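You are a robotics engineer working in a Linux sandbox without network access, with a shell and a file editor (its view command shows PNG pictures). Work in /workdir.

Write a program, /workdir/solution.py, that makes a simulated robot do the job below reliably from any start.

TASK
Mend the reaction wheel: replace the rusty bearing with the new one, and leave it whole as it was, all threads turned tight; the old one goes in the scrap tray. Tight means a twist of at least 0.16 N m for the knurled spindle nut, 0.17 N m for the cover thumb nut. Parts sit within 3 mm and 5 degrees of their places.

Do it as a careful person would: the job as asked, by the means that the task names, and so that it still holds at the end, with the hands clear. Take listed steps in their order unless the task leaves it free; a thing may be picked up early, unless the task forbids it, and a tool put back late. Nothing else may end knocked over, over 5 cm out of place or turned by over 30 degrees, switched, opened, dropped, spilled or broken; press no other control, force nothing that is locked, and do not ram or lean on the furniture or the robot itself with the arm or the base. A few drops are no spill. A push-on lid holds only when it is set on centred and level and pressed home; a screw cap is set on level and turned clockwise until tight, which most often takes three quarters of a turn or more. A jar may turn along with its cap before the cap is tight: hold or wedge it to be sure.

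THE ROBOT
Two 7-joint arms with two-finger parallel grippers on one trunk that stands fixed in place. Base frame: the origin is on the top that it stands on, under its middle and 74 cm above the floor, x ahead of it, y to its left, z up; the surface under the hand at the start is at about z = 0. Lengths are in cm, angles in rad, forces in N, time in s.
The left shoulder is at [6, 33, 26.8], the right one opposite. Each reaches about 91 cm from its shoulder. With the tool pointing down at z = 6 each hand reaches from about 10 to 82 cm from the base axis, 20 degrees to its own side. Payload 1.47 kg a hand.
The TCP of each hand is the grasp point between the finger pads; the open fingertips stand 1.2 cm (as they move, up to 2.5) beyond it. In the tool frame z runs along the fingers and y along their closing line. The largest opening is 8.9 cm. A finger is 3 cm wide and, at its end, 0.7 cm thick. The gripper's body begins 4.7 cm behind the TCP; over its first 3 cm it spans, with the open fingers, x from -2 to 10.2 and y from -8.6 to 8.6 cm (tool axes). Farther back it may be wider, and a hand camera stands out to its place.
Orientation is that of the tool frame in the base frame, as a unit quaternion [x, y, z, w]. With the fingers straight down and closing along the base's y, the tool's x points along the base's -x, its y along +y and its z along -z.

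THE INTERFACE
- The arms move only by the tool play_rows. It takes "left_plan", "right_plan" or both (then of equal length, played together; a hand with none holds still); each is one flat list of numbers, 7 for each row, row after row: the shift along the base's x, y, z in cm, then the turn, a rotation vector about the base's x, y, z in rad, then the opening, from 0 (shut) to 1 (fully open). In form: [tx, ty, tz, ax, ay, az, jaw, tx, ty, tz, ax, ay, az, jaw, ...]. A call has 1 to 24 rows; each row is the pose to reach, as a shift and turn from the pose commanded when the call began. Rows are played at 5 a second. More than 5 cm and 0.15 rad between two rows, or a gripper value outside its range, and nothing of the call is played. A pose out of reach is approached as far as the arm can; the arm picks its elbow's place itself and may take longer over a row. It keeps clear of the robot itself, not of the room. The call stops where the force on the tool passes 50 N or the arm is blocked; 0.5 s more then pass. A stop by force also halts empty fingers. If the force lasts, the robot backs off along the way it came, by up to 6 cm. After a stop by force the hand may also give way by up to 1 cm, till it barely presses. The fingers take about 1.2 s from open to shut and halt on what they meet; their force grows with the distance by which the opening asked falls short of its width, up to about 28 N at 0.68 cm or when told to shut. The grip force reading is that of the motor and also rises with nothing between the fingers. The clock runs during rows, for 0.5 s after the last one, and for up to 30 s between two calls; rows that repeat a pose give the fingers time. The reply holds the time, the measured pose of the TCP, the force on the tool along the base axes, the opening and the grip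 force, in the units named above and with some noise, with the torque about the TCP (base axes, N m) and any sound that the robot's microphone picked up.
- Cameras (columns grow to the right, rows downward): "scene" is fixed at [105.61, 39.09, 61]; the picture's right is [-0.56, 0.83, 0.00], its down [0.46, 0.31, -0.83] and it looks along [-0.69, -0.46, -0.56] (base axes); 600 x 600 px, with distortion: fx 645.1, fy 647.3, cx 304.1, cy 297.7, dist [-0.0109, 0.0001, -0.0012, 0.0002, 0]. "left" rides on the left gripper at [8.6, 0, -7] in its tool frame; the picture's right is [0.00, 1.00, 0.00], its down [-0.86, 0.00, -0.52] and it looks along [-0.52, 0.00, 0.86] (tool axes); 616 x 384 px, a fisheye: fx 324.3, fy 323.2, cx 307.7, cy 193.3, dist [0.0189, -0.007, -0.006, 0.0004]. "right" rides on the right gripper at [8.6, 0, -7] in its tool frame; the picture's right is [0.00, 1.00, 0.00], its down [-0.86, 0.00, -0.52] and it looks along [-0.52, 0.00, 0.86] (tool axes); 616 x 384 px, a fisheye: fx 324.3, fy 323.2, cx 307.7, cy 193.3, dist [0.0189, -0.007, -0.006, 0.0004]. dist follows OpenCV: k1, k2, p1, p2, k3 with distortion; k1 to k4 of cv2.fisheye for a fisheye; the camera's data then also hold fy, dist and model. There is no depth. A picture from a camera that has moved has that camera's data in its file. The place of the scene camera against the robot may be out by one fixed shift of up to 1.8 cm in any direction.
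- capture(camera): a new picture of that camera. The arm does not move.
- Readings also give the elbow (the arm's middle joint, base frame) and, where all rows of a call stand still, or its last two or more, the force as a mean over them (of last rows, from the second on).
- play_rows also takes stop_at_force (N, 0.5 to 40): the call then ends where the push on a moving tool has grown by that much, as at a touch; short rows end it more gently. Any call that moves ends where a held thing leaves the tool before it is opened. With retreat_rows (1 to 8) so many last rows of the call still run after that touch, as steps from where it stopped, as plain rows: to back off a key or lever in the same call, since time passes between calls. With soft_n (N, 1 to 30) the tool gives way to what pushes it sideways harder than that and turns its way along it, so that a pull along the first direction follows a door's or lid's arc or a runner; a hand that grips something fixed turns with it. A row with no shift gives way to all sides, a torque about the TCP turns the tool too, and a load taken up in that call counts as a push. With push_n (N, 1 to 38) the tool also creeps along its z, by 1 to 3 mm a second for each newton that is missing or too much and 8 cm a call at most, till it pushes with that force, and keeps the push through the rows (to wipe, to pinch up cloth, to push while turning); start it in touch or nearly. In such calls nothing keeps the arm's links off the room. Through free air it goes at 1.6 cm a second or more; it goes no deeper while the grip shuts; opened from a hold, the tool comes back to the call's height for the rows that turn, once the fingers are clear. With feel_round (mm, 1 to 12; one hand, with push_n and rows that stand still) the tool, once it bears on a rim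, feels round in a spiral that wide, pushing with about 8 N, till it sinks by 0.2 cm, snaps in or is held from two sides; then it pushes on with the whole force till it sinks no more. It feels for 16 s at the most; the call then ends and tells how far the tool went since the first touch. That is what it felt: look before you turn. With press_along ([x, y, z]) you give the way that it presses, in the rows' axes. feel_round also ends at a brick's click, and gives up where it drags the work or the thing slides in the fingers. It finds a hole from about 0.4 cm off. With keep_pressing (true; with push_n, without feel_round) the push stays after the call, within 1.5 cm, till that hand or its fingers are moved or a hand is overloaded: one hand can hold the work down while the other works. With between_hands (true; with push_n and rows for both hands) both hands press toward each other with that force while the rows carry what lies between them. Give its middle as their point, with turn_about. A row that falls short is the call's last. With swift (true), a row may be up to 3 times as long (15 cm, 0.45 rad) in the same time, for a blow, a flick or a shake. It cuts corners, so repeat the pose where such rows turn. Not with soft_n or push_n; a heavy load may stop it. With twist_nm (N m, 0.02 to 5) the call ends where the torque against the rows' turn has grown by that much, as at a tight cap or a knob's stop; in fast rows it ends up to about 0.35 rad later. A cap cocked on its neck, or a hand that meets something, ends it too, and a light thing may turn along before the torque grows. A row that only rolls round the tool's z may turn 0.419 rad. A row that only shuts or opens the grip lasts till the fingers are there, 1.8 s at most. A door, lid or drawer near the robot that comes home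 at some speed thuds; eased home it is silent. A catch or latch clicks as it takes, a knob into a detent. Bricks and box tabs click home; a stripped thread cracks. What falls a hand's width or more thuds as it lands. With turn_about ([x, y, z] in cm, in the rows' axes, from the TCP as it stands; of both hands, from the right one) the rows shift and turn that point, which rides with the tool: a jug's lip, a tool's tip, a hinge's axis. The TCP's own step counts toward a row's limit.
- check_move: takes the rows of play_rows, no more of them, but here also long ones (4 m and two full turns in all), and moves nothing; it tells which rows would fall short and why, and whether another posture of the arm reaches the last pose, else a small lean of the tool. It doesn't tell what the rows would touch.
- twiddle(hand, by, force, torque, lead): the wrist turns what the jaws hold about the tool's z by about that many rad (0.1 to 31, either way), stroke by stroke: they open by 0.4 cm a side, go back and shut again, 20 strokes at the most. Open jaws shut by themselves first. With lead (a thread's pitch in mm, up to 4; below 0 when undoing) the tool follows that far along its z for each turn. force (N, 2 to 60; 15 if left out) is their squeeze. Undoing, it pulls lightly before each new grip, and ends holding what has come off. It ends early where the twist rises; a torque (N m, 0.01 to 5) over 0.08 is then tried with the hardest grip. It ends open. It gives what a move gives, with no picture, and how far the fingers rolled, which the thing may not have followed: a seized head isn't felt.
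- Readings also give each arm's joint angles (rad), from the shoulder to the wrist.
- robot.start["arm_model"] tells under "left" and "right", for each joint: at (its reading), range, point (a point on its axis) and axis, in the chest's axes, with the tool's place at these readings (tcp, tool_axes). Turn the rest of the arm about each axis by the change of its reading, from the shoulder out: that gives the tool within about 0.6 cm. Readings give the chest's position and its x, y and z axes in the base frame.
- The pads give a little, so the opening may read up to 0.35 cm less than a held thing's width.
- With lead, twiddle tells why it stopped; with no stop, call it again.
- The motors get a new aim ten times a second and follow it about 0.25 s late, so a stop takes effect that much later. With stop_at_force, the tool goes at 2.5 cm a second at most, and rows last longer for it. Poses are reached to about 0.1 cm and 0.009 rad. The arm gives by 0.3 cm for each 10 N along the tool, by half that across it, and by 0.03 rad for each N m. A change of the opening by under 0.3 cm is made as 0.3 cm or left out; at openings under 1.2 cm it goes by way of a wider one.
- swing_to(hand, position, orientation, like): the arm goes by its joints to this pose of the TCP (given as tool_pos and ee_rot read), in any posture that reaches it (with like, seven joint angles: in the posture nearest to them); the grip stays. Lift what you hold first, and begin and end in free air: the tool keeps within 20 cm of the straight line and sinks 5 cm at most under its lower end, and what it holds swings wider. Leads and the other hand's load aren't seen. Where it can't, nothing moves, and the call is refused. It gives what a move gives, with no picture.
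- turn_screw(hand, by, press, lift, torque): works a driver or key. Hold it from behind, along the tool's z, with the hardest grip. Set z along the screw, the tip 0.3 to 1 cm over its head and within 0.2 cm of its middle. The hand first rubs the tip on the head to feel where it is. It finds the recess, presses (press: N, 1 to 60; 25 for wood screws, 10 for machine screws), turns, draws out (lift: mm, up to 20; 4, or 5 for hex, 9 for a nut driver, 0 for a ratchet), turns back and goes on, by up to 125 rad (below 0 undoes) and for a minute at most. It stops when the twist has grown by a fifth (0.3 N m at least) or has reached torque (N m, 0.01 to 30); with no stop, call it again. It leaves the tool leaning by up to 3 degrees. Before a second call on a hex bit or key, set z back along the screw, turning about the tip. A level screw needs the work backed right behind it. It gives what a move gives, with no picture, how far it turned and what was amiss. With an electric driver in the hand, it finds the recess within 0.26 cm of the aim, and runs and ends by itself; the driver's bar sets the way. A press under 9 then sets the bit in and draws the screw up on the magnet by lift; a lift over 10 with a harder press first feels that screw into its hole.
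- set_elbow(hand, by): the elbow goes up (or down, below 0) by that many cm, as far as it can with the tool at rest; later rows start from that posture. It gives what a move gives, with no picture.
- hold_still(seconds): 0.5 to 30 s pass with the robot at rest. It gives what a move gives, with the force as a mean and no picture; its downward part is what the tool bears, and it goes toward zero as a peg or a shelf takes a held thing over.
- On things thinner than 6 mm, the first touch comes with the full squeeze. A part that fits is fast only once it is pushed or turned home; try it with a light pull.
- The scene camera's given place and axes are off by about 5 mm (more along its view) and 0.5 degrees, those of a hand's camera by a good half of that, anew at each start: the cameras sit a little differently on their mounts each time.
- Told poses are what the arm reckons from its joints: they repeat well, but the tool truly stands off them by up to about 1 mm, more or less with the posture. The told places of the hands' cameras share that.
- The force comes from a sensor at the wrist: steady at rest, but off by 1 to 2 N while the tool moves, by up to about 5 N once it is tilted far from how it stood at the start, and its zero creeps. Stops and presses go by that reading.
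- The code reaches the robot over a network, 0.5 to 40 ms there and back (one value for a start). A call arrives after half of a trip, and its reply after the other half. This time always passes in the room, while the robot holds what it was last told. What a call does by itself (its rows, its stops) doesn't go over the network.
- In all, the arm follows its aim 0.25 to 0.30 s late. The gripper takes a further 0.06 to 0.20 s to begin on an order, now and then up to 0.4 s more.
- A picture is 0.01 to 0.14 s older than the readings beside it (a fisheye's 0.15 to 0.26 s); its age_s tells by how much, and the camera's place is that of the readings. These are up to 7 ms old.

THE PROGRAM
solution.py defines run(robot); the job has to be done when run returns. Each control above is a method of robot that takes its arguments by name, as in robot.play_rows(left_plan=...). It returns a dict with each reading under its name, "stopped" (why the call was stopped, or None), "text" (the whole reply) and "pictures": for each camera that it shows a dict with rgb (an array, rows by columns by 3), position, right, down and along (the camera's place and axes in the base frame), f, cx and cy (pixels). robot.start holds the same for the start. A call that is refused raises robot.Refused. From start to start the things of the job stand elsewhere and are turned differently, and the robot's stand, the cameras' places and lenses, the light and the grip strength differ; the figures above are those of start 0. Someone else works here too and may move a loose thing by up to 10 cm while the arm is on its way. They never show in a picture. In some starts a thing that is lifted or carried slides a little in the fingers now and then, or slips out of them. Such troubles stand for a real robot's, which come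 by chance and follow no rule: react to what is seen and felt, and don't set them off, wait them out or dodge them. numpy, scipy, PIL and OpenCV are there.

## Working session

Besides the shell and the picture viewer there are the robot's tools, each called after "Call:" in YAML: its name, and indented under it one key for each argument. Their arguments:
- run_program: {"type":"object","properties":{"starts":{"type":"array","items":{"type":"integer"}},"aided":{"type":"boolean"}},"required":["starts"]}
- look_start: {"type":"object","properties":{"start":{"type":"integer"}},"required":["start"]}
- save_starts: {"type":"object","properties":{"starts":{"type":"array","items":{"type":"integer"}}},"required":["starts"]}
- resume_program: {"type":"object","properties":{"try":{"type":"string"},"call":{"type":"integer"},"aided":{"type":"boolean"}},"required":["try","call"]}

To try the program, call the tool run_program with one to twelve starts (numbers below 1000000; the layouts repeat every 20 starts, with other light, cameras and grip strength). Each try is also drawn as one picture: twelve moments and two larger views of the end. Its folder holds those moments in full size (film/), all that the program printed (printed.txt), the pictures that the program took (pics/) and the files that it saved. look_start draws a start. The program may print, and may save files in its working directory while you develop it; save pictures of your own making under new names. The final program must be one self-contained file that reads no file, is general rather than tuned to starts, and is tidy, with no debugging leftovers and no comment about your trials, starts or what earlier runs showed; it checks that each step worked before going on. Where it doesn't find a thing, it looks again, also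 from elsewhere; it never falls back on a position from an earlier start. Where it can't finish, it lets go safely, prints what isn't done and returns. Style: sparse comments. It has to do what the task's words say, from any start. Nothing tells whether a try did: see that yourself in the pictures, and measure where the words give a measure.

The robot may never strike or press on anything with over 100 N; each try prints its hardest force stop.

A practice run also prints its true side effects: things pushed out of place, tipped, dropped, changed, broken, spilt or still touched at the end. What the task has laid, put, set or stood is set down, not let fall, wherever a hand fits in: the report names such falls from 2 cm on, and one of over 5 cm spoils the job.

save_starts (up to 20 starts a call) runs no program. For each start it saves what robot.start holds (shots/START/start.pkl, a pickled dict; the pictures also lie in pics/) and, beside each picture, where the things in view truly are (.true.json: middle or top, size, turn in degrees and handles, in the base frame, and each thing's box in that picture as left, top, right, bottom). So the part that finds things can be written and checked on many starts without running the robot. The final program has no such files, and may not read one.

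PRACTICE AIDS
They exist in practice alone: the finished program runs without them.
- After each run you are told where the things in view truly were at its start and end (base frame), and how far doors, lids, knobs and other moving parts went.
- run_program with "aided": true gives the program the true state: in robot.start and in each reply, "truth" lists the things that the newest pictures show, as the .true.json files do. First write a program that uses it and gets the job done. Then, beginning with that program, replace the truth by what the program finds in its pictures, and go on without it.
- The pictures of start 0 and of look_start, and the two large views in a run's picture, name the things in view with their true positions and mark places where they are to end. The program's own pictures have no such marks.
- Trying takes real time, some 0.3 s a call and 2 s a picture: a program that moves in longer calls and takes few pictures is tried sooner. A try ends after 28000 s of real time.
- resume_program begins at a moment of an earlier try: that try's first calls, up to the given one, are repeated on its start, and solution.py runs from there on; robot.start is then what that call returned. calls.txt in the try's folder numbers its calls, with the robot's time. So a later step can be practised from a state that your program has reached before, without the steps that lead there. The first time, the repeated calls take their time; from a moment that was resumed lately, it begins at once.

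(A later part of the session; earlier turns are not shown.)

```bash
cd /workdir && ls && wc -l src/*.py solution.py && cat src/a_head.py src/b_sight.py
```

```text
__pycache__
build.py
dev.py
devwrap.py
e1.py
e2.py
e3.py
e4.py
ed.py
geo.py
lg.sh
mont.py
off.py
pics
probe.py
runs
sh.py
shots
solution.py
src
src_bak1
start0
survey2.py
survey_test.py
t1.py
t10.py
t11.py
t12.py
t13.py
t14.py
t15.py
t2.py
t3.py
t4.py
t5.py
t6.py
t7.py
t8.py
t9.py
tab.py
v
vd.py
x_bar.py
x_reach.py
x_tw.py
    70 src/a_head.py
   174 src/b_sight.py
   201 src/c_survey.py
   292 src/d_parts.py
   284 src/e_arm.py
   128 src/f_room.py
   769 src/g_job.py
  2023 solution.py
  3941 total
"""Replaces the bearing of the reaction wheel. Lengths in cm, angles in rad, forces in N."""
import itertools
import math

import cv2
import numpy as np
from scipy import ndimage
from scipy.spatial.transform import Rotation

PI = math.pi
UP = np.array([0.0, 0.0, 1.0])
EITHER = (1, -1)
STUD_SPAN = 6.8
TRAY = (12.0, 9.0, 2.5)
TRAY_FLOOR = 0.4


class Trouble(Exception):
    """A step did not work."""


class OutOfReach(Trouble):
    """The hand cannot get to a place."""


class Slipped(Trouble):
    """The held part left the fingers."""


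def wrap(angle, period=2 * PI):
    return (angle + period / 2) % period - period / 2


def norm(v):
    return float(np.linalg.norm(v))


def turn(vector):
    return Rotation.from_rotvec(vector).as_matrix()


def about_z(angle):
    return turn([0.0, 0.0, angle])


def rotvec(matrix):
    return Rotation.from_matrix(matrix).as_rotvec()


def ray(angle):
    return np.array([math.cos(angle), math.sin(angle), 0.0])


def bearing_of(v):
    return math.atan2(v[1], v[0])


def at(point, z):
    return np.array([point[0], point[1], z], float)


def gap(a, b):
    return math.hypot(a[0] - b[0], a[1] - b[1])




def beyond(a, b):
    """Signed distance to a corner, from the signed distances to its two faces."""
    return np.hypot(np.maximum(a, 0), np.maximum(b, 0)) + np.minimum(np.maximum(a, b), 0)
def finger_reach(width):
    """How far the fingertips stand beyond the TCP at this opening."""
    return 2.5 - 0.0165 * width ** 2


def sample(image, uv):
    """Bilinear look-up of an image at an array of pixel positions."""
    flat = uv.reshape(-1, 2).astype(np.float32)
    grid = np.resize(flat, (len(flat) // 1024 + 1, 1024, 2))
    out = cv2.remap(image, grid, None, cv2.INTER_LINEAR, borderMode=cv2.BORDER_REPLICATE)
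    return out.reshape((-1,) + image.shape[2:])[:len(flat)].reshape(uv.shape[:-1] + image.shape[2:])


class Shot:
    """A hand camera picture. `mount` is that camera's shared pose correction (shift, turn)."""

    def __init__(self, picture, tool_place, tool_axes, width, mount):
        self.rgb = np.asarray(picture["rgb"])
        self.told_eye = np.array(picture["position"], float)
        self.axes = np.array([picture["right"], picture["down"], picture["along"]], float)
        self.focus = np.array([picture["f"], picture["fy"]])
        self.middle = np.array([picture["cx"], picture["cy"]])
        self.dist = np.array(picture["dist"], float)
        self.tool_place, self.tool_axes, self.width, self.mount = tool_place, tool_axes, width, mount
        self.screen = None
        self.tone = cv2.GaussianBlur(np.log(self.rgb.astype(np.float32) + 15), (0, 0), 0.8)

    @property
    def eye(self):
        return self.told_eye + self.mount[:3] @ self.axes

    def project(self, points, mount=None):
        mount = self.mount if mount is None else mount
        q = ((points - self.told_eye) @ self.axes.T - mount[:3]) @ turn(mount[3:])
        off_axis = np.hypot(q[..., 0], q[..., 1]) + 1e-9
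        angle = np.minimum(np.arctan2(off_axis, q[..., 2]), 1.4)
        bent = angle * np.polyval([*self.dist[::-1], 1.0], angle * angle)
        return self.middle + self.focus * q[..., :2] * (bent / off_axis)[..., None]

    def shows(self, points, uv):
        """Which points are inside the picture and not behind the fingers or the leaflet."""
        rows, cols = self.rgb.shape[:2]
        seen = (uv[..., 0] > 3) & (uv[..., 0] < cols - 4) & (uv[..., 1] > 3) & (uv[..., 1] < rows - 4)
        low = seen & (uv[..., 1] > 0.5 * rows)
        eye = (self.eye - self.tool_place) @ self.tool_axes
        way = (points[low] - self.eye) @ self.tool_axes
        mirror = np.where(way[:, 1:2] < 0, [1, -1, 1], [1, 1, 1])
        eye, way = eye * mirror, way * mirror
        way[np.abs(way) < 1e-9] = 1e-9
        half, tip = self.width / 2, finger_reach(self.width)
        hidden = np.zeros(len(way), bool)
        for box in (((-1.6, half - 0.12, tip - 5.0), (1.6, half + 0.9, tip + 0.2)),
                    ((-1.7, half + 0.3, tip - 6.0), (1.7, half + 1.5, tip - 1.0)),
                    ((-2.0, half + 0.3, -8.0), (2.0, half + 2.2, tip - 4.0)),
                    ((-2.0, 1.2, -8.0), (2.0, 6.6, tip - 5.6))):
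            ends = (np.array(box)[:, None] - eye) / way
            hidden |= ends.min(0).max(1) < np.minimum(ends.max(0).min(1), 1.0)
        seen[low] = ~hidden
        return seen & ~self.screen.hides(self.eye, points) if self.screen else seen

    def nearest_edges(self, uv, normals, reach):
        """Offset along each normal to the likeliest edge, and how clear that edge is (0 to 1)."""
        steps = np.arange(-reach - 1.5, reach + 1.6, 0.5)
        line = uv[:, None] + normals[:, None] * steps[:, None]
        side = normals[:, None, ::-1] * [1, -1]
        left, mid, right = (sample(self.tone, line + side * k) for k in (-1.2, 0, 1.2))
        profile = (left + mid + right) / 3
        across = np.linalg.norm(profile[:, 4:] - profile[:, :-4], axis=2) / 2
        along = np.linalg.norm(left - right, axis=2)[:, 2:-2] / 2.4
        steps = steps[3:-3]
        before, here, after = across[:, :-2], across[:, 1:-1], across[:, 2:]
        clear = here ** 2 / (here ** 2 + 4 * along[:, 1:-1] ** 2 + 0.025 ** 2)
        merit = clear * here ** 0.4 * np.exp(-0.7 * (steps / reach) ** 2)
        merit[(here < before) | (here < after)] = 0
        pick = np.arange(len(uv)), merit.argmax(1)
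        bend = np.minimum(before[pick] - 2 * here[pick] + after[pick], -1e-6)
        offset = steps[pick[1]] + np.clip(0.25 * (before[pick] - after[pick]) / bend, -0.25, 0.25)
        return offset, np.where(merit[pick] > 0, clear[pick], 0.0)


class Shape:
    """The edges of a thing in its own frame.

    solids: upright cylinders (x, y, radius, bottom, top); circles: (x, y, radius, z); lines: end pairs;
    flanks: whether the sides of the solids count as edges.
    """

    def __init__(self, solids=(), circles=(), lines=(), spacing=0.3, flanks=False):
        self.solids, self.circles, self.lines = list(solids), list(circles), list(lines)
        self.spacing, self.flanks = spacing, flanks

    def line(self, a, b):
        a, b = np.array(a, float), np.array(b, float)
        count = max(2, round(norm(b - a) / self.spacing))
        share = (np.arange(count)[:, None] + 0.5) / count
        return a + (b - a) * share, np.tile((b - a) / norm(b - a), (count, 1))

    def circle(self, x, y, radius, z):
        angle = np.linspace(0, 2 * PI, int(np.clip(2 * PI * radius / self.spacing, 20, 72)), endpoint=False)
        cos, sin, nil = np.cos(angle), np.sin(angle), np.zeros_like(angle)
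        return np.c_[x + radius * cos, y + radius * sin, nil + z], np.c_[-sin, cos, nil]

    def edges(self, eye):
        """Edge points and their directions, as far as the thing itself does not hide them."""
        pieces = [self.circle(*c) for c in self.circles] + [self.line(*ends) for ends in self.lines]
        for x, y, radius, bottom, top in self.solids * self.flanks:
            away = gap(eye, (x, y))
            for side in EITHER * (away > 3 * radius and top - bottom > 0.5):
                foot = (x, y, 0) + radius * ray(bearing_of(eye[:2] - (x, y)) + side * math.acos(radius / away))
                pieces.append(self.line(at(foot, bottom), at(foot, top)))
        points, ways = (np.concatenate(column) for column in zip(*pieces))
        sight = eye - points
        sight[np.abs(sight) < 1e-9] = 1e-9
        free = np.ones(len(points), bool)
        for x, y, radius, bottom, top in self.solids:
            span = np.sort((np.array([bottom + 0.04, top - 0.04]) - points[:, 2:]) / sight[:, 2:], axis=1)
            start, end = np.maximum(span[:, 0], 0), span[:, 1]
            off, flat = points[:, :2] - (x, y), sight[:, :2]
            closest = np.clip(-(off * flat).sum(1) / (flat * flat).sum(1), start, end)
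            free &= (end <= start) | (np.linalg.norm(off + flat * closest[:, None], axis=1) > radius - 0.02)
        return points[free], ways[free]


class Fit:
    """A shape's pose, fitted to the edges in some shots.

    leeway: how far the shift (3) and the turn (3) may stray from the guess; with 12 values the
    camera mount is fitted as well. `support` is the share of the visible edges that were found.
    """

    def __init__(self, shots, shape, place, axes, leeway, reaches=(5, 3, 2, 1.5)):
        self.guess = np.array(place, float), np.array(axes, float), shots[0].mount.copy()
        weight = 1 / np.maximum(leeway, 1e-4) ** 2
        state = np.zeros(len(weight))
        self.support, self.count = 0.0, 0
        for reach in reaches:
            pieces = [self.measure(shot, shape, state, reach) for shot in shots]
            slope, offset, clear = (np.concatenate(column) for column in zip(*pieces))
            if len(offset) < 12:
                break
            step = np.zeros_like(state)
            for scale in np.maximum(np.array([0.6, 0.4, 0.25, 0.2, 0.2]) * reach, 0.45):
                trust = clear / (1 + ((offset - slope @ step) / scale) ** 2) ** 2 * 0.5
                step = np.linalg.solve(slope.T @ (slope * trust[:, None]) + np.diag(weight),
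                                       slope.T @ (trust * offset) - weight * state)
            state += step
            self.support = float(np.mean(clear * (np.abs(offset - slope @ step) < 0.9)))
            self.count = len(offset)
        self.place, self.axes, self.mount = self.pose(state)
        self.yaw = bearing_of(self.axes[:, 0])
        self.tilt = math.acos(np.clip(self.axes[2, 2], -1, 1))

    def pose(self, state):
        place, axes, mount = self.guess
        return place + state[:3], turn(state[3:6]) @ axes, mount + state[6:] if len(state) > 6 else None

    def measure(self, shot, shape, state, reach):
        place, axes, mount = self.pose(state)
        local, ways = shape.edges((shot.eye - place) @ axes)
        points = place + local @ axes.T
        uv = shot.project(points, mount)
        seen = shot.shows(points, uv)
        local, ways, points, uv = local[seen], ways[seen], points[seen], uv[seen]
        if not len(uv):
            return np.zeros((0, len(state))), np.zeros(0), np.zeros(0)
        normals = (shot.project(points + 0.01 * ways @ axes.T, mount) - uv)[:, ::-1] * [1, -1]
        normals /= np.linalg.norm(normals, axis=1, keepdims=True) + 1e-12
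        slope = []
        for nudge in np.eye(len(state)) * 1e-4:
            place, axes, mount = self.pose(state + nudge)
            slope.append(((shot.project(place + local @ axes.T, mount) - uv) * normals).sum(1) / 1e-4)
        return (np.array(slope).T, *shot.nearest_edges(uv, normals, reach))
```

```bash
cd /workdir && cat src/c_survey.py src/d_parts.py
```

```text
def redness(tone):
    return np.clip((tone[..., 0] - tone[..., 1:].max(-1) - 0.35) / 0.35, 0, 1)


def blueness(tone):
    return np.clip((tone[..., 2] - tone[..., 0] - 0.15) / 0.35, 0, 1)


def yellowness(tone):
    return np.clip((tone[..., :2].min(-1) - tone[..., 2] - 0.5) / 0.35, 0, 1)


def paleness(tone):
    return np.clip((tone.min(-1) - 4.2) / 0.4, 0, 1) * np.clip((0.5 - np.ptp(tone, axis=-1)) / 0.2, 0, 1)


def tones(shot, points):
    uv = shot.project(points)
    return sample(shot.tone, uv), shot.shows(points, uv)


class Patch:
    """A square grid of level points, for looking at shots from straight above."""

    def __init__(self, centre, half, step):
        line = np.arange(-half, half + step / 2, step)
        self.xy = np.stack(np.meshgrid(centre[0] + line, centre[1] + line), -1)
        self.step = step

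    def points(self, z):
        return np.dstack([self.xy, np.full(self.xy.shape[:2], z)])

    def away(self, point):
        return np.linalg.norm(self.xy - np.asarray(point)[:2], axis=-1)

    def stencil(self, radius):
        line = np.arange(-round(radius / self.step), round(radius / self.step) + 1) * self.step
        return np.meshgrid(line, line)

    def mean(self, image, stencil):
        stencil = stencil.astype(np.float32)
        return cv2.filter2D(image.astype(np.float32), -1, stencil / stencil.sum(), borderType=cv2.BORDER_CONSTANT)

    def ring_mean(self, image, inner, outer):
        radius = np.hypot(*self.stencil(outer))
        return self.mean(image, (radius >= inner) & (radius <= outer))

    def agreed(self, shots, z, colour):
        """A colour's score at each point, averaged over the shots that show the point."""
        views = [tones(shot, self.points(z)) for shot in shots]
        return sum(colour(tone) * seen for tone, seen in views) / (sum(seen * 1.0 for _, seen in views) + 0.3)

    def peaks(self, score, apart, count, least):
        score, found = score.copy(), []
        while len(found) < count and score.max() > least:
            spot = np.unravel_index(score.argmax(), score.shape)
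            found.append((self.xy[spot], float(score[spot])))
            score[self.away(self.xy[spot]) < apart] = least
        return found


def spot_wheel(shots):
    """Rough centre and stud direction of the closed wheel: two red nuts, white cover, blue plate."""
    patch = Patch((25, 0), 70, 0.5)
    red = patch.peaks(patch.ring_mean(patch.agreed(shots, 7.0, redness), 0, 1.1), 3, 25, 0.08)
    plate = np.array([(x, y, 1.0) for x in (-7.8, -6.5, 6.5, 7.8) for y in (-5.6, -4.4, 4.4, 5.6)])
    lid = np.array([at(4 * ray(a), 5.6) for a in np.arange(12) * PI / 6])
    nuts = np.array([at(s * STUD_SPAN * ray(0) + 0.7 * ray(a), 7.2) for s in (1, -1) for a in range(6)])
    best, best_score = None, 0.2
    for (a, _), (b, _) in itertools.combinations(red, 2):
        if abs(gap(a, b) - 2 * STUD_SPAN) > 1.6:
            continue
        centre, yaw = at((a + b) / 2, 0), bearing_of(a - b)
        scores = []
        for shot in shots:
            score = 1.0
            for points, colour in ((plate, blueness), (lid, paleness), (nuts, redness)):
                tone, seen = tones(shot, centre + points @ about_z(yaw).T)
                score *= np.mean(colour(tone) * seen)
            scores.append(score)
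        score = np.mean(sorted(scores)[-2:]) ** 0.5
        if score > best_score:
            best, best_score = (centre, yaw), score
    return best


def spot_tray(shots, near, span):
    """Centre and long direction of the yellow tray, or None."""
    patch = Patch(near, span + 9, 0.4 if span > 20 else 0.25)
    yellow = patch.agreed(shots, TRAY[2] - 0.7, yellowness)
    x, y = patch.stencil(9.5)
    best, best_score = None, 0.35
    for yaw in np.arange(0, PI, PI / 36):
        out = np.maximum(np.abs(x * math.cos(yaw) + y * math.sin(yaw)) - TRAY[0] / 2,
                         np.abs(y * math.cos(yaw) - x * math.sin(yaw)) - TRAY[1] / 2)
        rim = np.minimum(patch.mean(yellow, out < 0), patch.mean(yellow, np.abs(out + 0.7) < 0.7))
        score = (rim - 0.6 * patch.mean(yellow, np.abs(out - 0.9) < 0.7)) * (patch.away(near) < span)
        for place, value in patch.peaks(score, 1, 1, best_score):
            best, best_score = (at(place, 0), yaw), value
    return best


def spot_blue_rings(shots, near, span):
    """Places on the table that look like the new bearing's blue seal, likeliest first."""
    patch = Patch(near, span, 0.3)
    total, views = 0.0, 0.5
    for shot in shots:
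        tone, seen = tones(shot, patch.points(1.4))
        blue = blueness(tone)
        ring = patch.ring_mean(blue, 0.6, 1.35) - 1.5 * patch.ring_mean(blue, 2.0, 3.0)
        total = total + ndimage.maximum_filter(np.maximum(ring, 0) * seen, 3)
        views = views + seen
    return patch.peaks(ndimage.gaussian_filter(total / views, 1), 4, 4, 0.06)


class Leaflet:
    """The leaflet on its easel; `foot` is the middle of its front edge and `back` the way it leans."""

    WIDTH, DEPTH, HEIGHT, LEAN = 42.0, 19.6, 26.5, PI / 6
    # Darkness of the print along some lines, by their distance up the sheet; one digit per cm.
    PRINT = {23.5: "00235541000000111100000000000000000000000",
             21.0: "14788888753444655544202455541000014442000",
             18.5: "00012456302333333333333444444223322332333",
             16.0: "00000000002444434444200000000012223333222",
             13.0: "24100011223510001267200000000011111111111",
             9.5: "00112221000032000000014432222116775446772",
             7.0: "01443334321132221232157887887426632222573",
             4.5: "12344444311234444441100011122126875456773",
             2.2: "11111111111111111111111111111111111111111"}

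    def __init__(self, foot, back):
        self.foot, self.back = foot, back

    def distance(self, points):
        deep, side, z = np.moveaxis((points - self.foot) @ about_z(self.back), -1, 0)
        front = z * math.sin(self.LEAN) - deep * math.cos(self.LEAN)
        profile = np.maximum(np.maximum(front, z - self.HEIGHT), deep - self.DEPTH)
        return beyond(profile, np.abs(side) - self.WIDTH / 2)

    def hides(self, eye, points):
        """Which points are seen only through the sheet or lie on the easel's foot."""
        frame = about_z(self.back)
        eye, points = (eye - self.foot) @ frame, (points - self.foot) @ frame
        facing = np.array([-math.cos(self.LEAN), 0, math.sin(self.LEAN)])
        share = (eye @ facing) / ((eye - points) @ facing + 1e-9)
        hit = eye + (points - eye) * share[..., None]
        through = (share > 0) & (share < 1) & (np.abs(hit[..., 1]) < self.WIDTH / 2) & (hit[..., 2] < self.HEIGHT)
        return through | ((np.abs(points[..., 1]) < self.WIDTH / 2) & (np.abs(points[..., 0] - self.DEPTH / 2) < self.DEPTH / 2))

    @classmethod
    def match(cls, shots, centre, back, depths, span):
        """Best likeness to the print, and its foot, among sheets that lean one way."""
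        ink = -np.array([[float(c) for c in line] for line in cls.PRINT.values()], np.float32)
        across = np.arange(-span - 20, span + 21)
        depth, up, side = np.meshgrid(depths, list(cls.PRINT), across, indexing="ij")
        points = centre + np.stack([depth + up * math.sin(cls.LEAN), -side, up * math.cos(cls.LEAN)], -1) @ about_z(back).T
        facing = about_z(back) @ (-math.cos(cls.LEAN), 0, math.sin(cls.LEAN))
        shift = np.arange(len(across))[:, None] - np.arange(2 * span + 1)
        inside = ((shift >= 0) & (shift < ink.shape[1])) * np.ones((len(ink), 1, 1), np.float32)
        slid = (ink[:, np.clip(shift, 0, ink.shape[1] - 1)] * inside).reshape(-1, 2 * span + 1)
        inside = inside.reshape(slid.shape)
        total, weight = 0.0, 0.6 * ink.size
        for shot in shots:
            tone, seen = tones(shot, points)
            sight = shot.eye - points
            seen = (seen & (sight @ facing > 0.25 * np.linalg.norm(sight, axis=-1))).reshape(len(depths), -1) * 1.0
            grey = tone.mean(-1).reshape(seen.shape) * seen
            count, greys, inks = seen @ inside + 1e-6, grey @ inside, seen @ slid
            spread = ((grey * grey) @ inside - greys ** 2 / count + 0.01 * count) * (seen @ slid ** 2 - inks ** 2 / count + count)
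            total = total + (grey @ slid - greys * inks / count) / np.sqrt(spread) * count
            weight = weight + count
        score = total / weight
        i, j = np.unravel_index(score.argmax(), score.shape)
        return float(score[i, j]), centre + about_z(back) @ (depths[i], span - j, 0), back

    @classmethod
    def spot(cls, shots, centre, backs):
        _, foot, back = max((cls.match(shots, centre, b, np.arange(6, 33, 1.5), 22) for b in backs), key=lambda m: m[0])
        score, foot, back = max((cls.match(shots, foot, back + b, np.arange(-2, 2.1, 0.5), 3)
                                 for b in np.arange(-0.1, 0.11, 0.02)), key=lambda m: m[0])
        return cls(foot, back) if score > 0.3 else None


def bare_table(shots, patch, centre):
    """Which points of the patch are plain table top, as told by their colour and lack of edges."""
    for_bare = against = 0
    for shot in shots:
        tone, seen = tones(shot, patch.points(0.0))
        tint = tone[..., ::2] - tone[..., 1:2]
        smooth = cv2.GaussianBlur(tone, (0, 0), 0.25 / patch.step)
        edge = np.hypot(*np.gradient(smooth, patch.step, axis=(0, 1))).max(-1)
        sure = seen & (np.abs(patch.away(centre) - 18) < 7) & (edge < 0.05)
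        if sure.sum() * patch.step ** 2 < 100:
            continue
        seen &= patch.away(shot.eye) < 1.3 * shot.eye[2]
        plain = (np.linalg.norm(tint - np.median(tint[sure], axis=0), axis=-1) < 0.2) & (edge < 0.16)
        for_bare = for_bare + (seen & plain)
        against = against + (seen & ~plain)
    return np.broadcast_to(for_bare > 0.7 * against, patch.xy.shape[:2])


def outline(corners, z):
    return [((*a, z), (*b, z)) for a, b in zip(corners, corners[1:] + corners[:1])]


def round_shape(solids, circles):
    return Shape([(0, 0, *s) for s in solids], [(0, 0, *c) for c in circles], spacing=0.2)


def whole_shape(solids, circles):
    """A turned part as seen from any side."""
    rims = [(radius, z) for radius, *ends in solids for z in ends]
    return Shape([(0, 0, *s) for s in solids], [(0, 0, *c) for c in rims + circles], spacing=0.2, flanks=True)


EAR = [(5.5, 1.12), (7.95, 1.12), (7.95, -1.12), (5.5, -1.12)]
WHEEL = Shape(
    solids=[(0, 0, 5.38, 0, 5.55), (0, 0, 2.25, 5.5, 8.5)]
    + [(s * STUD_SPAN, 0, 1.15, 6.3, 7.55) for s in EITHER]
    + [(s * x, 0, 1.35, 0, 5.55) for s in EITHER for x in (5.8, 6.9)],
    circles=[(0, 0, 5.43, 5.55), (0, 0, 2.3, 8.55)]
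    + [(s * STUD_SPAN, 0, r, 7.6) for s in EITHER for r in (1.16, 0.315)]
    + [(s * 8.21, t * 5.7, 0.21, 1.05) for s in EITHER for t in EITHER],
    lines=outline([(8.97, 6.52), (-8.97, 6.52), (-8.97, -6.52), (8.97, -6.52)], 0.97))


class Part:
    """A loose part. Heights count from its underside; `place` is the middle of that underside.

    width, grip: the opening and the TCP's height that hold it; waist: the middle of the gripped stretch;
    seat_z, start_z, entry_z: its height when fitted, on the start of its thread and on the tip of its pin.
    """

    pitch = 0.0
    keyed = reversible = False

    def __init__(self):
        self.place, self.axes, self.seat = None, np.eye(3), None
        self.seated, self.unseen = False, 0

    @property
    def centre(self):
        return self.place + self.axes[:, 2] * self.height / 2

    @property
    def tilt(self):
        return math.acos(np.clip(self.axes[2, 2], -1, 1))

    def flipped(self, place, axes):
        return place + axes[:, 2] * self.height, axes * (1, -1, -1)

    def rest_at(self, fit):
        """Takes the fit's pose; where that is nearly upright, on its side or upside down, quite so."""
        centre, self.axes = fit.place + fit.axes[:, 2] * self.height / 2, fit.axes
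        quarters = round(fit.tilt / (PI / 2))
        rest = quarters * PI / 2 - fit.tilt
        if abs(rest) < (0.08 if self.radius > 2 else 0.22):
            self.axes = turn(rest * ray(bearing_of(fit.axes[:, 2]) + PI / 2)) @ fit.axes
            on_table = self.radius if quarters == 1 else self.height / 2
            centre = at(centre, on_table) if abs(centre[2] - on_table) < 0.28 else centre
        self.place = centre - self.axes[:, 2] * self.height / 2

    def on_axis(self, fit, wheel_yaw):
        """Whether this fit puts the part on its spindle or studs."""
        twisted = self.keyed and abs(wrap(fit.yaw - wheel_yaw, PI)) > 0.05
        return gap(fit.place, self.seat) < 0.4 and fit.place[2] < self.entry_z - 0.1 and not twisted

    def skin(self, tone):
        """How well a colour suits the part's outside."""
        return self.colour(tone)

    def face(self):
        """Points on top of the part that have its colour."""
        radius, z = self.colour_ring
        return np.array([at(radius * ray(a), z) for a in np.arange(16) * PI / 8])


class ThumbNut(Part):
    name, radius, height, width, grip, waist = "thumb nut", 1.2, 2.0, 2.35, 2.95, 1.35
    seat_z, entry_z, start_z, pitch = 5.6, 6.8, 6.2, 0.1
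    shape = round_shape([(1.15, 0.7, 2.0)], [(1.14, 2.0), (0.315, 2.0)])
    body = whole_shape([(0.65, 0, 0.7), (1.18, 0.7, 2.0)], [(0.315, 0), (0.315, 2.0)])
    colour_ring = (0.8, 2.0)

    @staticmethod
    def colour(tone):
        return np.clip((tone[..., 0] - tone[..., 1:].max(-1) - 0.05) / 0.4, 0, 1) ** 0.5 * (
            tone[..., 1] - tone[..., 2] < 0.5 * (tone[..., 0] - tone[..., 1]))


class SpindleNut(Part):
    name, radius, height, width, grip, waist = "spindle nut", 1.4, 1.5, 2.77, 2.65, 0.86
    seat_z, entry_z, start_z, pitch = 6.25, 7.3, 7.15, 0.15
    shape = round_shape([(1.35, 0, 1.5)], [(1.4, 1.5), (0.5, 1.5)])
    body = whole_shape([(0.85, 0, 0.23), (1.38, 0.23, 1.5)], [(0.61, 0), (0.5, 1.5)])
    colour_ring = (0.95, 1.5)

    @staticmethod
    def colour(tone):
        return np.clip((0.6 - np.ptp(tone, axis=-1)) / 0.2, 0, 1)


class Cover(Part):
    name, radius, height, width, grip = "cover", 7.9, 3.3, 4.95, 3.0
    seat_z, entry_z, keyed = 5.2, 6.8, True
    shape = round_shape([(2.3, 0.4, 3.3)], [(5.43, 0.35), (2.3, 3.35)])
    ears = Shape(
        solids=shape.solids,
        circles=[(s * STUD_SPAN, 0, 0.335, 0.37) for s in EITHER],
        lines=[line for s in EITHER for line in outline([(s * x, y) for x, y in EAR], 0.37)[:3]],
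        spacing=0.15)
    body = whole_shape([(5.43, 0, 0.35), (2.35, 0.35, 3.35)], [])
    colour_ring = (4.0, 0.4)
    colour = staticmethod(paleness)


class Flywheel(Part):
    name, radius, height, width, grip = "flywheel", 4.5, 3.1, 3.59, 4.25
    seat_z, entry_z = 3.15, 7.3
    shape = round_shape([(1.72, 1.6, 3.1)], [(4.52, 1.6), (1.72, 3.1), (0.55, 3.1)])
    body = whole_shape([(4.52, 0, 1.6), (1.72, 1.6, 3.1)], [(0.55, 3.1)])
    colour_ring = (3.2, 1.6)

    @staticmethod
    def colour(tone):
        return np.clip((tone[..., 0] - tone[..., 2] - 0.3) / 0.4, 0, 1)


class Bearing(Part):
    radius, height, width, grip, waist = 1.6, 1.4, 3.19, 2.6, 0.7
    seat_z, entry_z, reversible = 3.0, 7.3, True
    shape = round_shape([(1.55, 0, 1.4)], [(1.6, 1.4), (1.37, 1.4), (0.84, 1.4), (0.57, 1.4)])
    body = whole_shape([(1.6, 0, 1.4)], [(radius, z) for radius in (1.37, 0.84, 0.57) for z in (0, 1.4)])
    colour_ring = (1.08, 1.4)


class NewBearing(Bearing):
    name = "new bearing"
    colour = staticmethod(blueness)

    def skin(self, tone):
        return np.maximum(blueness(tone), SpindleNut.colour(tone))


class OldBearing(Bearing):
    name = "rusty bearing"
    colour_ring = (1.5, 1.3)

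    @staticmethod
    def colour(tone):
        return np.clip((tone[..., 0] - tone[..., 1]) / 0.15, 0, 1) * (1 - redness(tone) * 0.6)


def colour_share(shots, part, place, axes):
    views = [tones(shot, place + part.face() @ axes.T) for shot in shots]
    return sum((part.colour(tone) * seen).sum() for tone, seen in views) / (sum(seen.sum() for _, seen in views) + 1)


def ring_score(shot, part, patch, base):
    """How well the edges round each point of the patch match the part's circles."""
    circles = [(radius, z) for x, y, radius, z in part.shape.circles if x == y == 0]
    total = 0.0
    for z in {z for _, z in circles}:
        tone, seen = tones(shot, patch.points(base + z))
        down, right = np.gradient(cv2.GaussianBlur(tone, (0, 0), 0.7), patch.step, axis=(0, 1))
        xx, yy, xy = (right * right).sum(-1), (down * down).sum(-1), (right * down).sum(-1)
        scale = seen / (xx + yy + 0.3)
        radii = [r for r, height in circles if height == z]
        x, y = patch.stencil(max(radii) + 2 * patch.step)
        far = np.hypot(x, y) + 1e-9
        rings = [np.maximum(1 - np.abs(far - r) / patch.step, 0) for r in radii]
        ring = sum(r / r.sum() for r in rings) / far ** 2
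        for image, kernel in ((xx - yy, x * x - y * y), (2 * xy, 2 * x * y)):
            total = total + cv2.filter2D((image * scale).astype(np.float32), -1, (ring * kernel).astype(np.float32))
    return total / len(circles)


def with_ears(shots, part, fit, span=PI / 2):
    """The fit, turned to match the ears if the part has any; None where they do not show."""
    if fit is None or not part.keyed:
        return fit
    ears = max((Fit(shots, part.ears, fit.place, fit.axes @ about_z(twist), [0.06, 0.06, 0.03, 0, 0, 0.04], (4, 3, 2, 1.5))
                for twist in np.arange(-span, span, 0.05)), key=lambda f: f.support * min(f.count / 30, 1))
    fit.axes, fit.yaw = ears.axes, ears.yaw
    return fit if ears.support > 0.35 else None


def find_standing(shots, part, near, span, bases, allowed, lift):
    """The fit of a part standing at one of the given heights within `span` of a point, or None."""
    patch = Patch(near, span + part.radius, 0.1 if span < 9 and part.radius < 2 else 0.14)
    options = []
    for base in bases:
        score = sum(ring_score(shot, part, patch, base) for shot in shots) / len(shots)
        radius, z = part.colour_ring
        tint = patch.ring_mean(patch.agreed(shots, base + z, part.colour), radius - 0.15, radius + 0.15)
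        score = score * np.minimum(tint / 0.5, 1) * (patch.away(near) <= span)
        options += [(value, at(xy, base)) for xy, value in patch.peaks(score, 1.0, 4, 0.08)]
    options = [place for _, place in sorted(options, key=lambda o: -o[0]) if allowed(place + part.height / 2 * UP)]
    fits = [Fit(shots, part.shape, place, np.eye(3), [0.3, 0.3, lift, 0, 0, 0],
                (4, 3, 2, 1.5) if part.radius > 2 else (2.5, 2, 1.5)) for place in options[:4]]
    fits = [f for f in fits if f.support > 0.4 and f.count > 25 and colour_share(shots, part, f.place, f.axes) > 0.35]
    return with_ears(shots, part, max(fits, key=lambda f: f.support, default=None))




def blobs(shots, part, near, span):
    """Points in space round which all shots show a patch of the part's size and colour."""
    size = min(part.radius, 5.0)
    patch = Patch(near, span + 2 * size, max(0.2 * size, span / 80))
    found = []
    for z in np.arange(0.8, 9.1, max(0.7, 0.3 * size)):
        total, views = 0.0, 0
        for shot in shots:
            tone, seen = tones(shot, patch.points(z))
            core, halo = patch.ring_mean(tone, 0, 0.75 * size), patch.ring_mean(tone, 1.35 * size, 1.8 * size)
            unrest = np.sqrt(np.abs(patch.ring_mean(tone ** 2, 1.35 * size, 1.8 * size) - halo ** 2).sum(-1))
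            contrast = np.sqrt(np.abs(patch.ring_mean(tone ** 2, 0, 0.75 * size) - 2 * core * halo + halo ** 2).sum(-1))
            score = patch.ring_mean(part.skin(tone), 0, 0.75 * size) * contrast / (contrast + unrest + 0.15)
            total, views = total + seen * np.log(score + 0.05), views + seen
        score = np.exp((total - 0.7) / (views + 0.3)) * (patch.away(near) <= span) * (views > 1)
        found += [(value, at(xy, z)) for xy, value in patch.peaks(score, size, 8, 0.15)]
    kept = []
    for _, point in sorted(found, key=lambda f: -f[0]):
        if all(norm(point - other) > 0.9 * size for other in kept):
            kept.append(point)
    return kept


def outline_score(shots, part, centres, ups, margin):
    """For many poses at once: how sharply the pictures change across the part's outline."""
    radii, heights = np.array([(radius, z - part.height / 2) for _, _, radius, z in part.body.circles]).T
    angles = np.arange(20) * PI / 10
    total, count = 0.0, 4.0
    for shot in shots:
        _, _, (_, right, down) = np.linalg.svd([centres.mean(0) - shot.eye])
        outward = np.outer(np.cos(angles), right) + np.outer(np.sin(angles), down)
        along = ups @ outward.T
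        across = np.sqrt(np.maximum(1 - along ** 2, 1e-6))
        rim = (along[..., None] * heights + across[..., None] * radii).argmax(-1)
        points = (centres[:, None] + (heights[rim] - radii[rim] * along / across)[..., None] * ups[:, None]
                  + (radii[rim] / across)[..., None] * outward)
        (inner, seen), (outer, _) = (tones(shot, points + s * margin * outward) for s in (-1, 1))
        edge = 1 - np.exp(-np.linalg.norm(inner - outer, axis=-1) / 0.35)
        total = total + (edge * (0.2 + 0.8 * part.skin(inner)) * seen).sum(1)
        count = count + seen.sum(1)
    return total / count


def settle_outline(shots, part, centre):
    """Narrows a cloud of poses round a point down to the best few: (score, centre, up) each."""
    chance = np.random.default_rng(0)
    size = min(part.radius, 4.0)
    centres, ups = np.tile(centre, (30, 1)), UP * (part.radius > 2) * np.ones((30, 1))
    for spread in (0.4, 0.25, 0.15, 0.09, 0.06, 0.04):
        count = 40 if spread == 0.4 else 20
        centres = np.repeat(centres, count, 0) + chance.normal(0, 0.7 * spread * size, (30 * count, 3))
        ups = np.repeat(ups, count, 0) + chance.normal(0, 1.2 * spread, centres.shape)
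        ups /= np.linalg.norm(ups, axis=1, keepdims=True)
        score = outline_score(shots, part, centres, ups, max(0.8 * spread * size, 0.13))
        best = np.argsort(-score)[:30]
        centres, ups = centres[best], ups[best]
    return score[best[0]], centres[0], ups[0]


def frame_on(up):
    """The least turn that takes the vertical to this direction."""
    return turn(math.acos(np.clip(up[2], -1, 1)) * ray(bearing_of(up) + PI / 2))


def fit_body(shots, part, centre, up):
    return Fit(shots, part.body, centre - part.height / 2 * up, frame_on(up), [0.3] * 3 + [0.15] * 3,
               (6, 4, 3, 2, 1.5) if part.radius > 2 else (3, 2.5, 2, 1.5))


def find_fallen(shots, part, near, span, allowed):
    """The fit of a part that lies anyhow within `span` of a point, or None."""
    guesses = [settle_outline(shots, part, point) for point in [p for p in blobs(shots, part, near, span) if allowed(p)][:8]]
    fits = []
    for score, centre, up in sorted(guesses, key=lambda g: -g[0])[:3]:
        ups = [up * np.sign(up[2]), UP] if part.radius > 2 else [up, -up, UP, -UP]
        fit = max((fit_body(shots, part, centre, u) for u in ups), key=lambda f: f.support + 0.04 * f.axes[2, 2])
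        if allowed(centre) and score > 0.35 and fit.support > 0.3:
            fits.append((score + fit.support, fit))
    return with_ears(shots, part, max(fits, key=lambda f: f[0])[1]) if fits else None


def fit_held(shots, part, shape, place, axes):
    """The fit of a part in the fingers, where it may have slid."""
    leeway = [0.2, 0.2, 0.4, 0.06, 0.06, 0] if part.radius > 2 else [0.12, 0.12, 0.25, 0, 0, 0]
    fits = [Fit(shots, shape, place - slide * UP, axes, leeway, (7, 5, 4, 3, 2, 1.5)[part.radius < 2:])
            for slide in (0, -0.25, 0.25, 0.5, 0.75, 1.0)]
    return max(fits, key=lambda f: f.support - 0.08 * norm(f.place - place))
```

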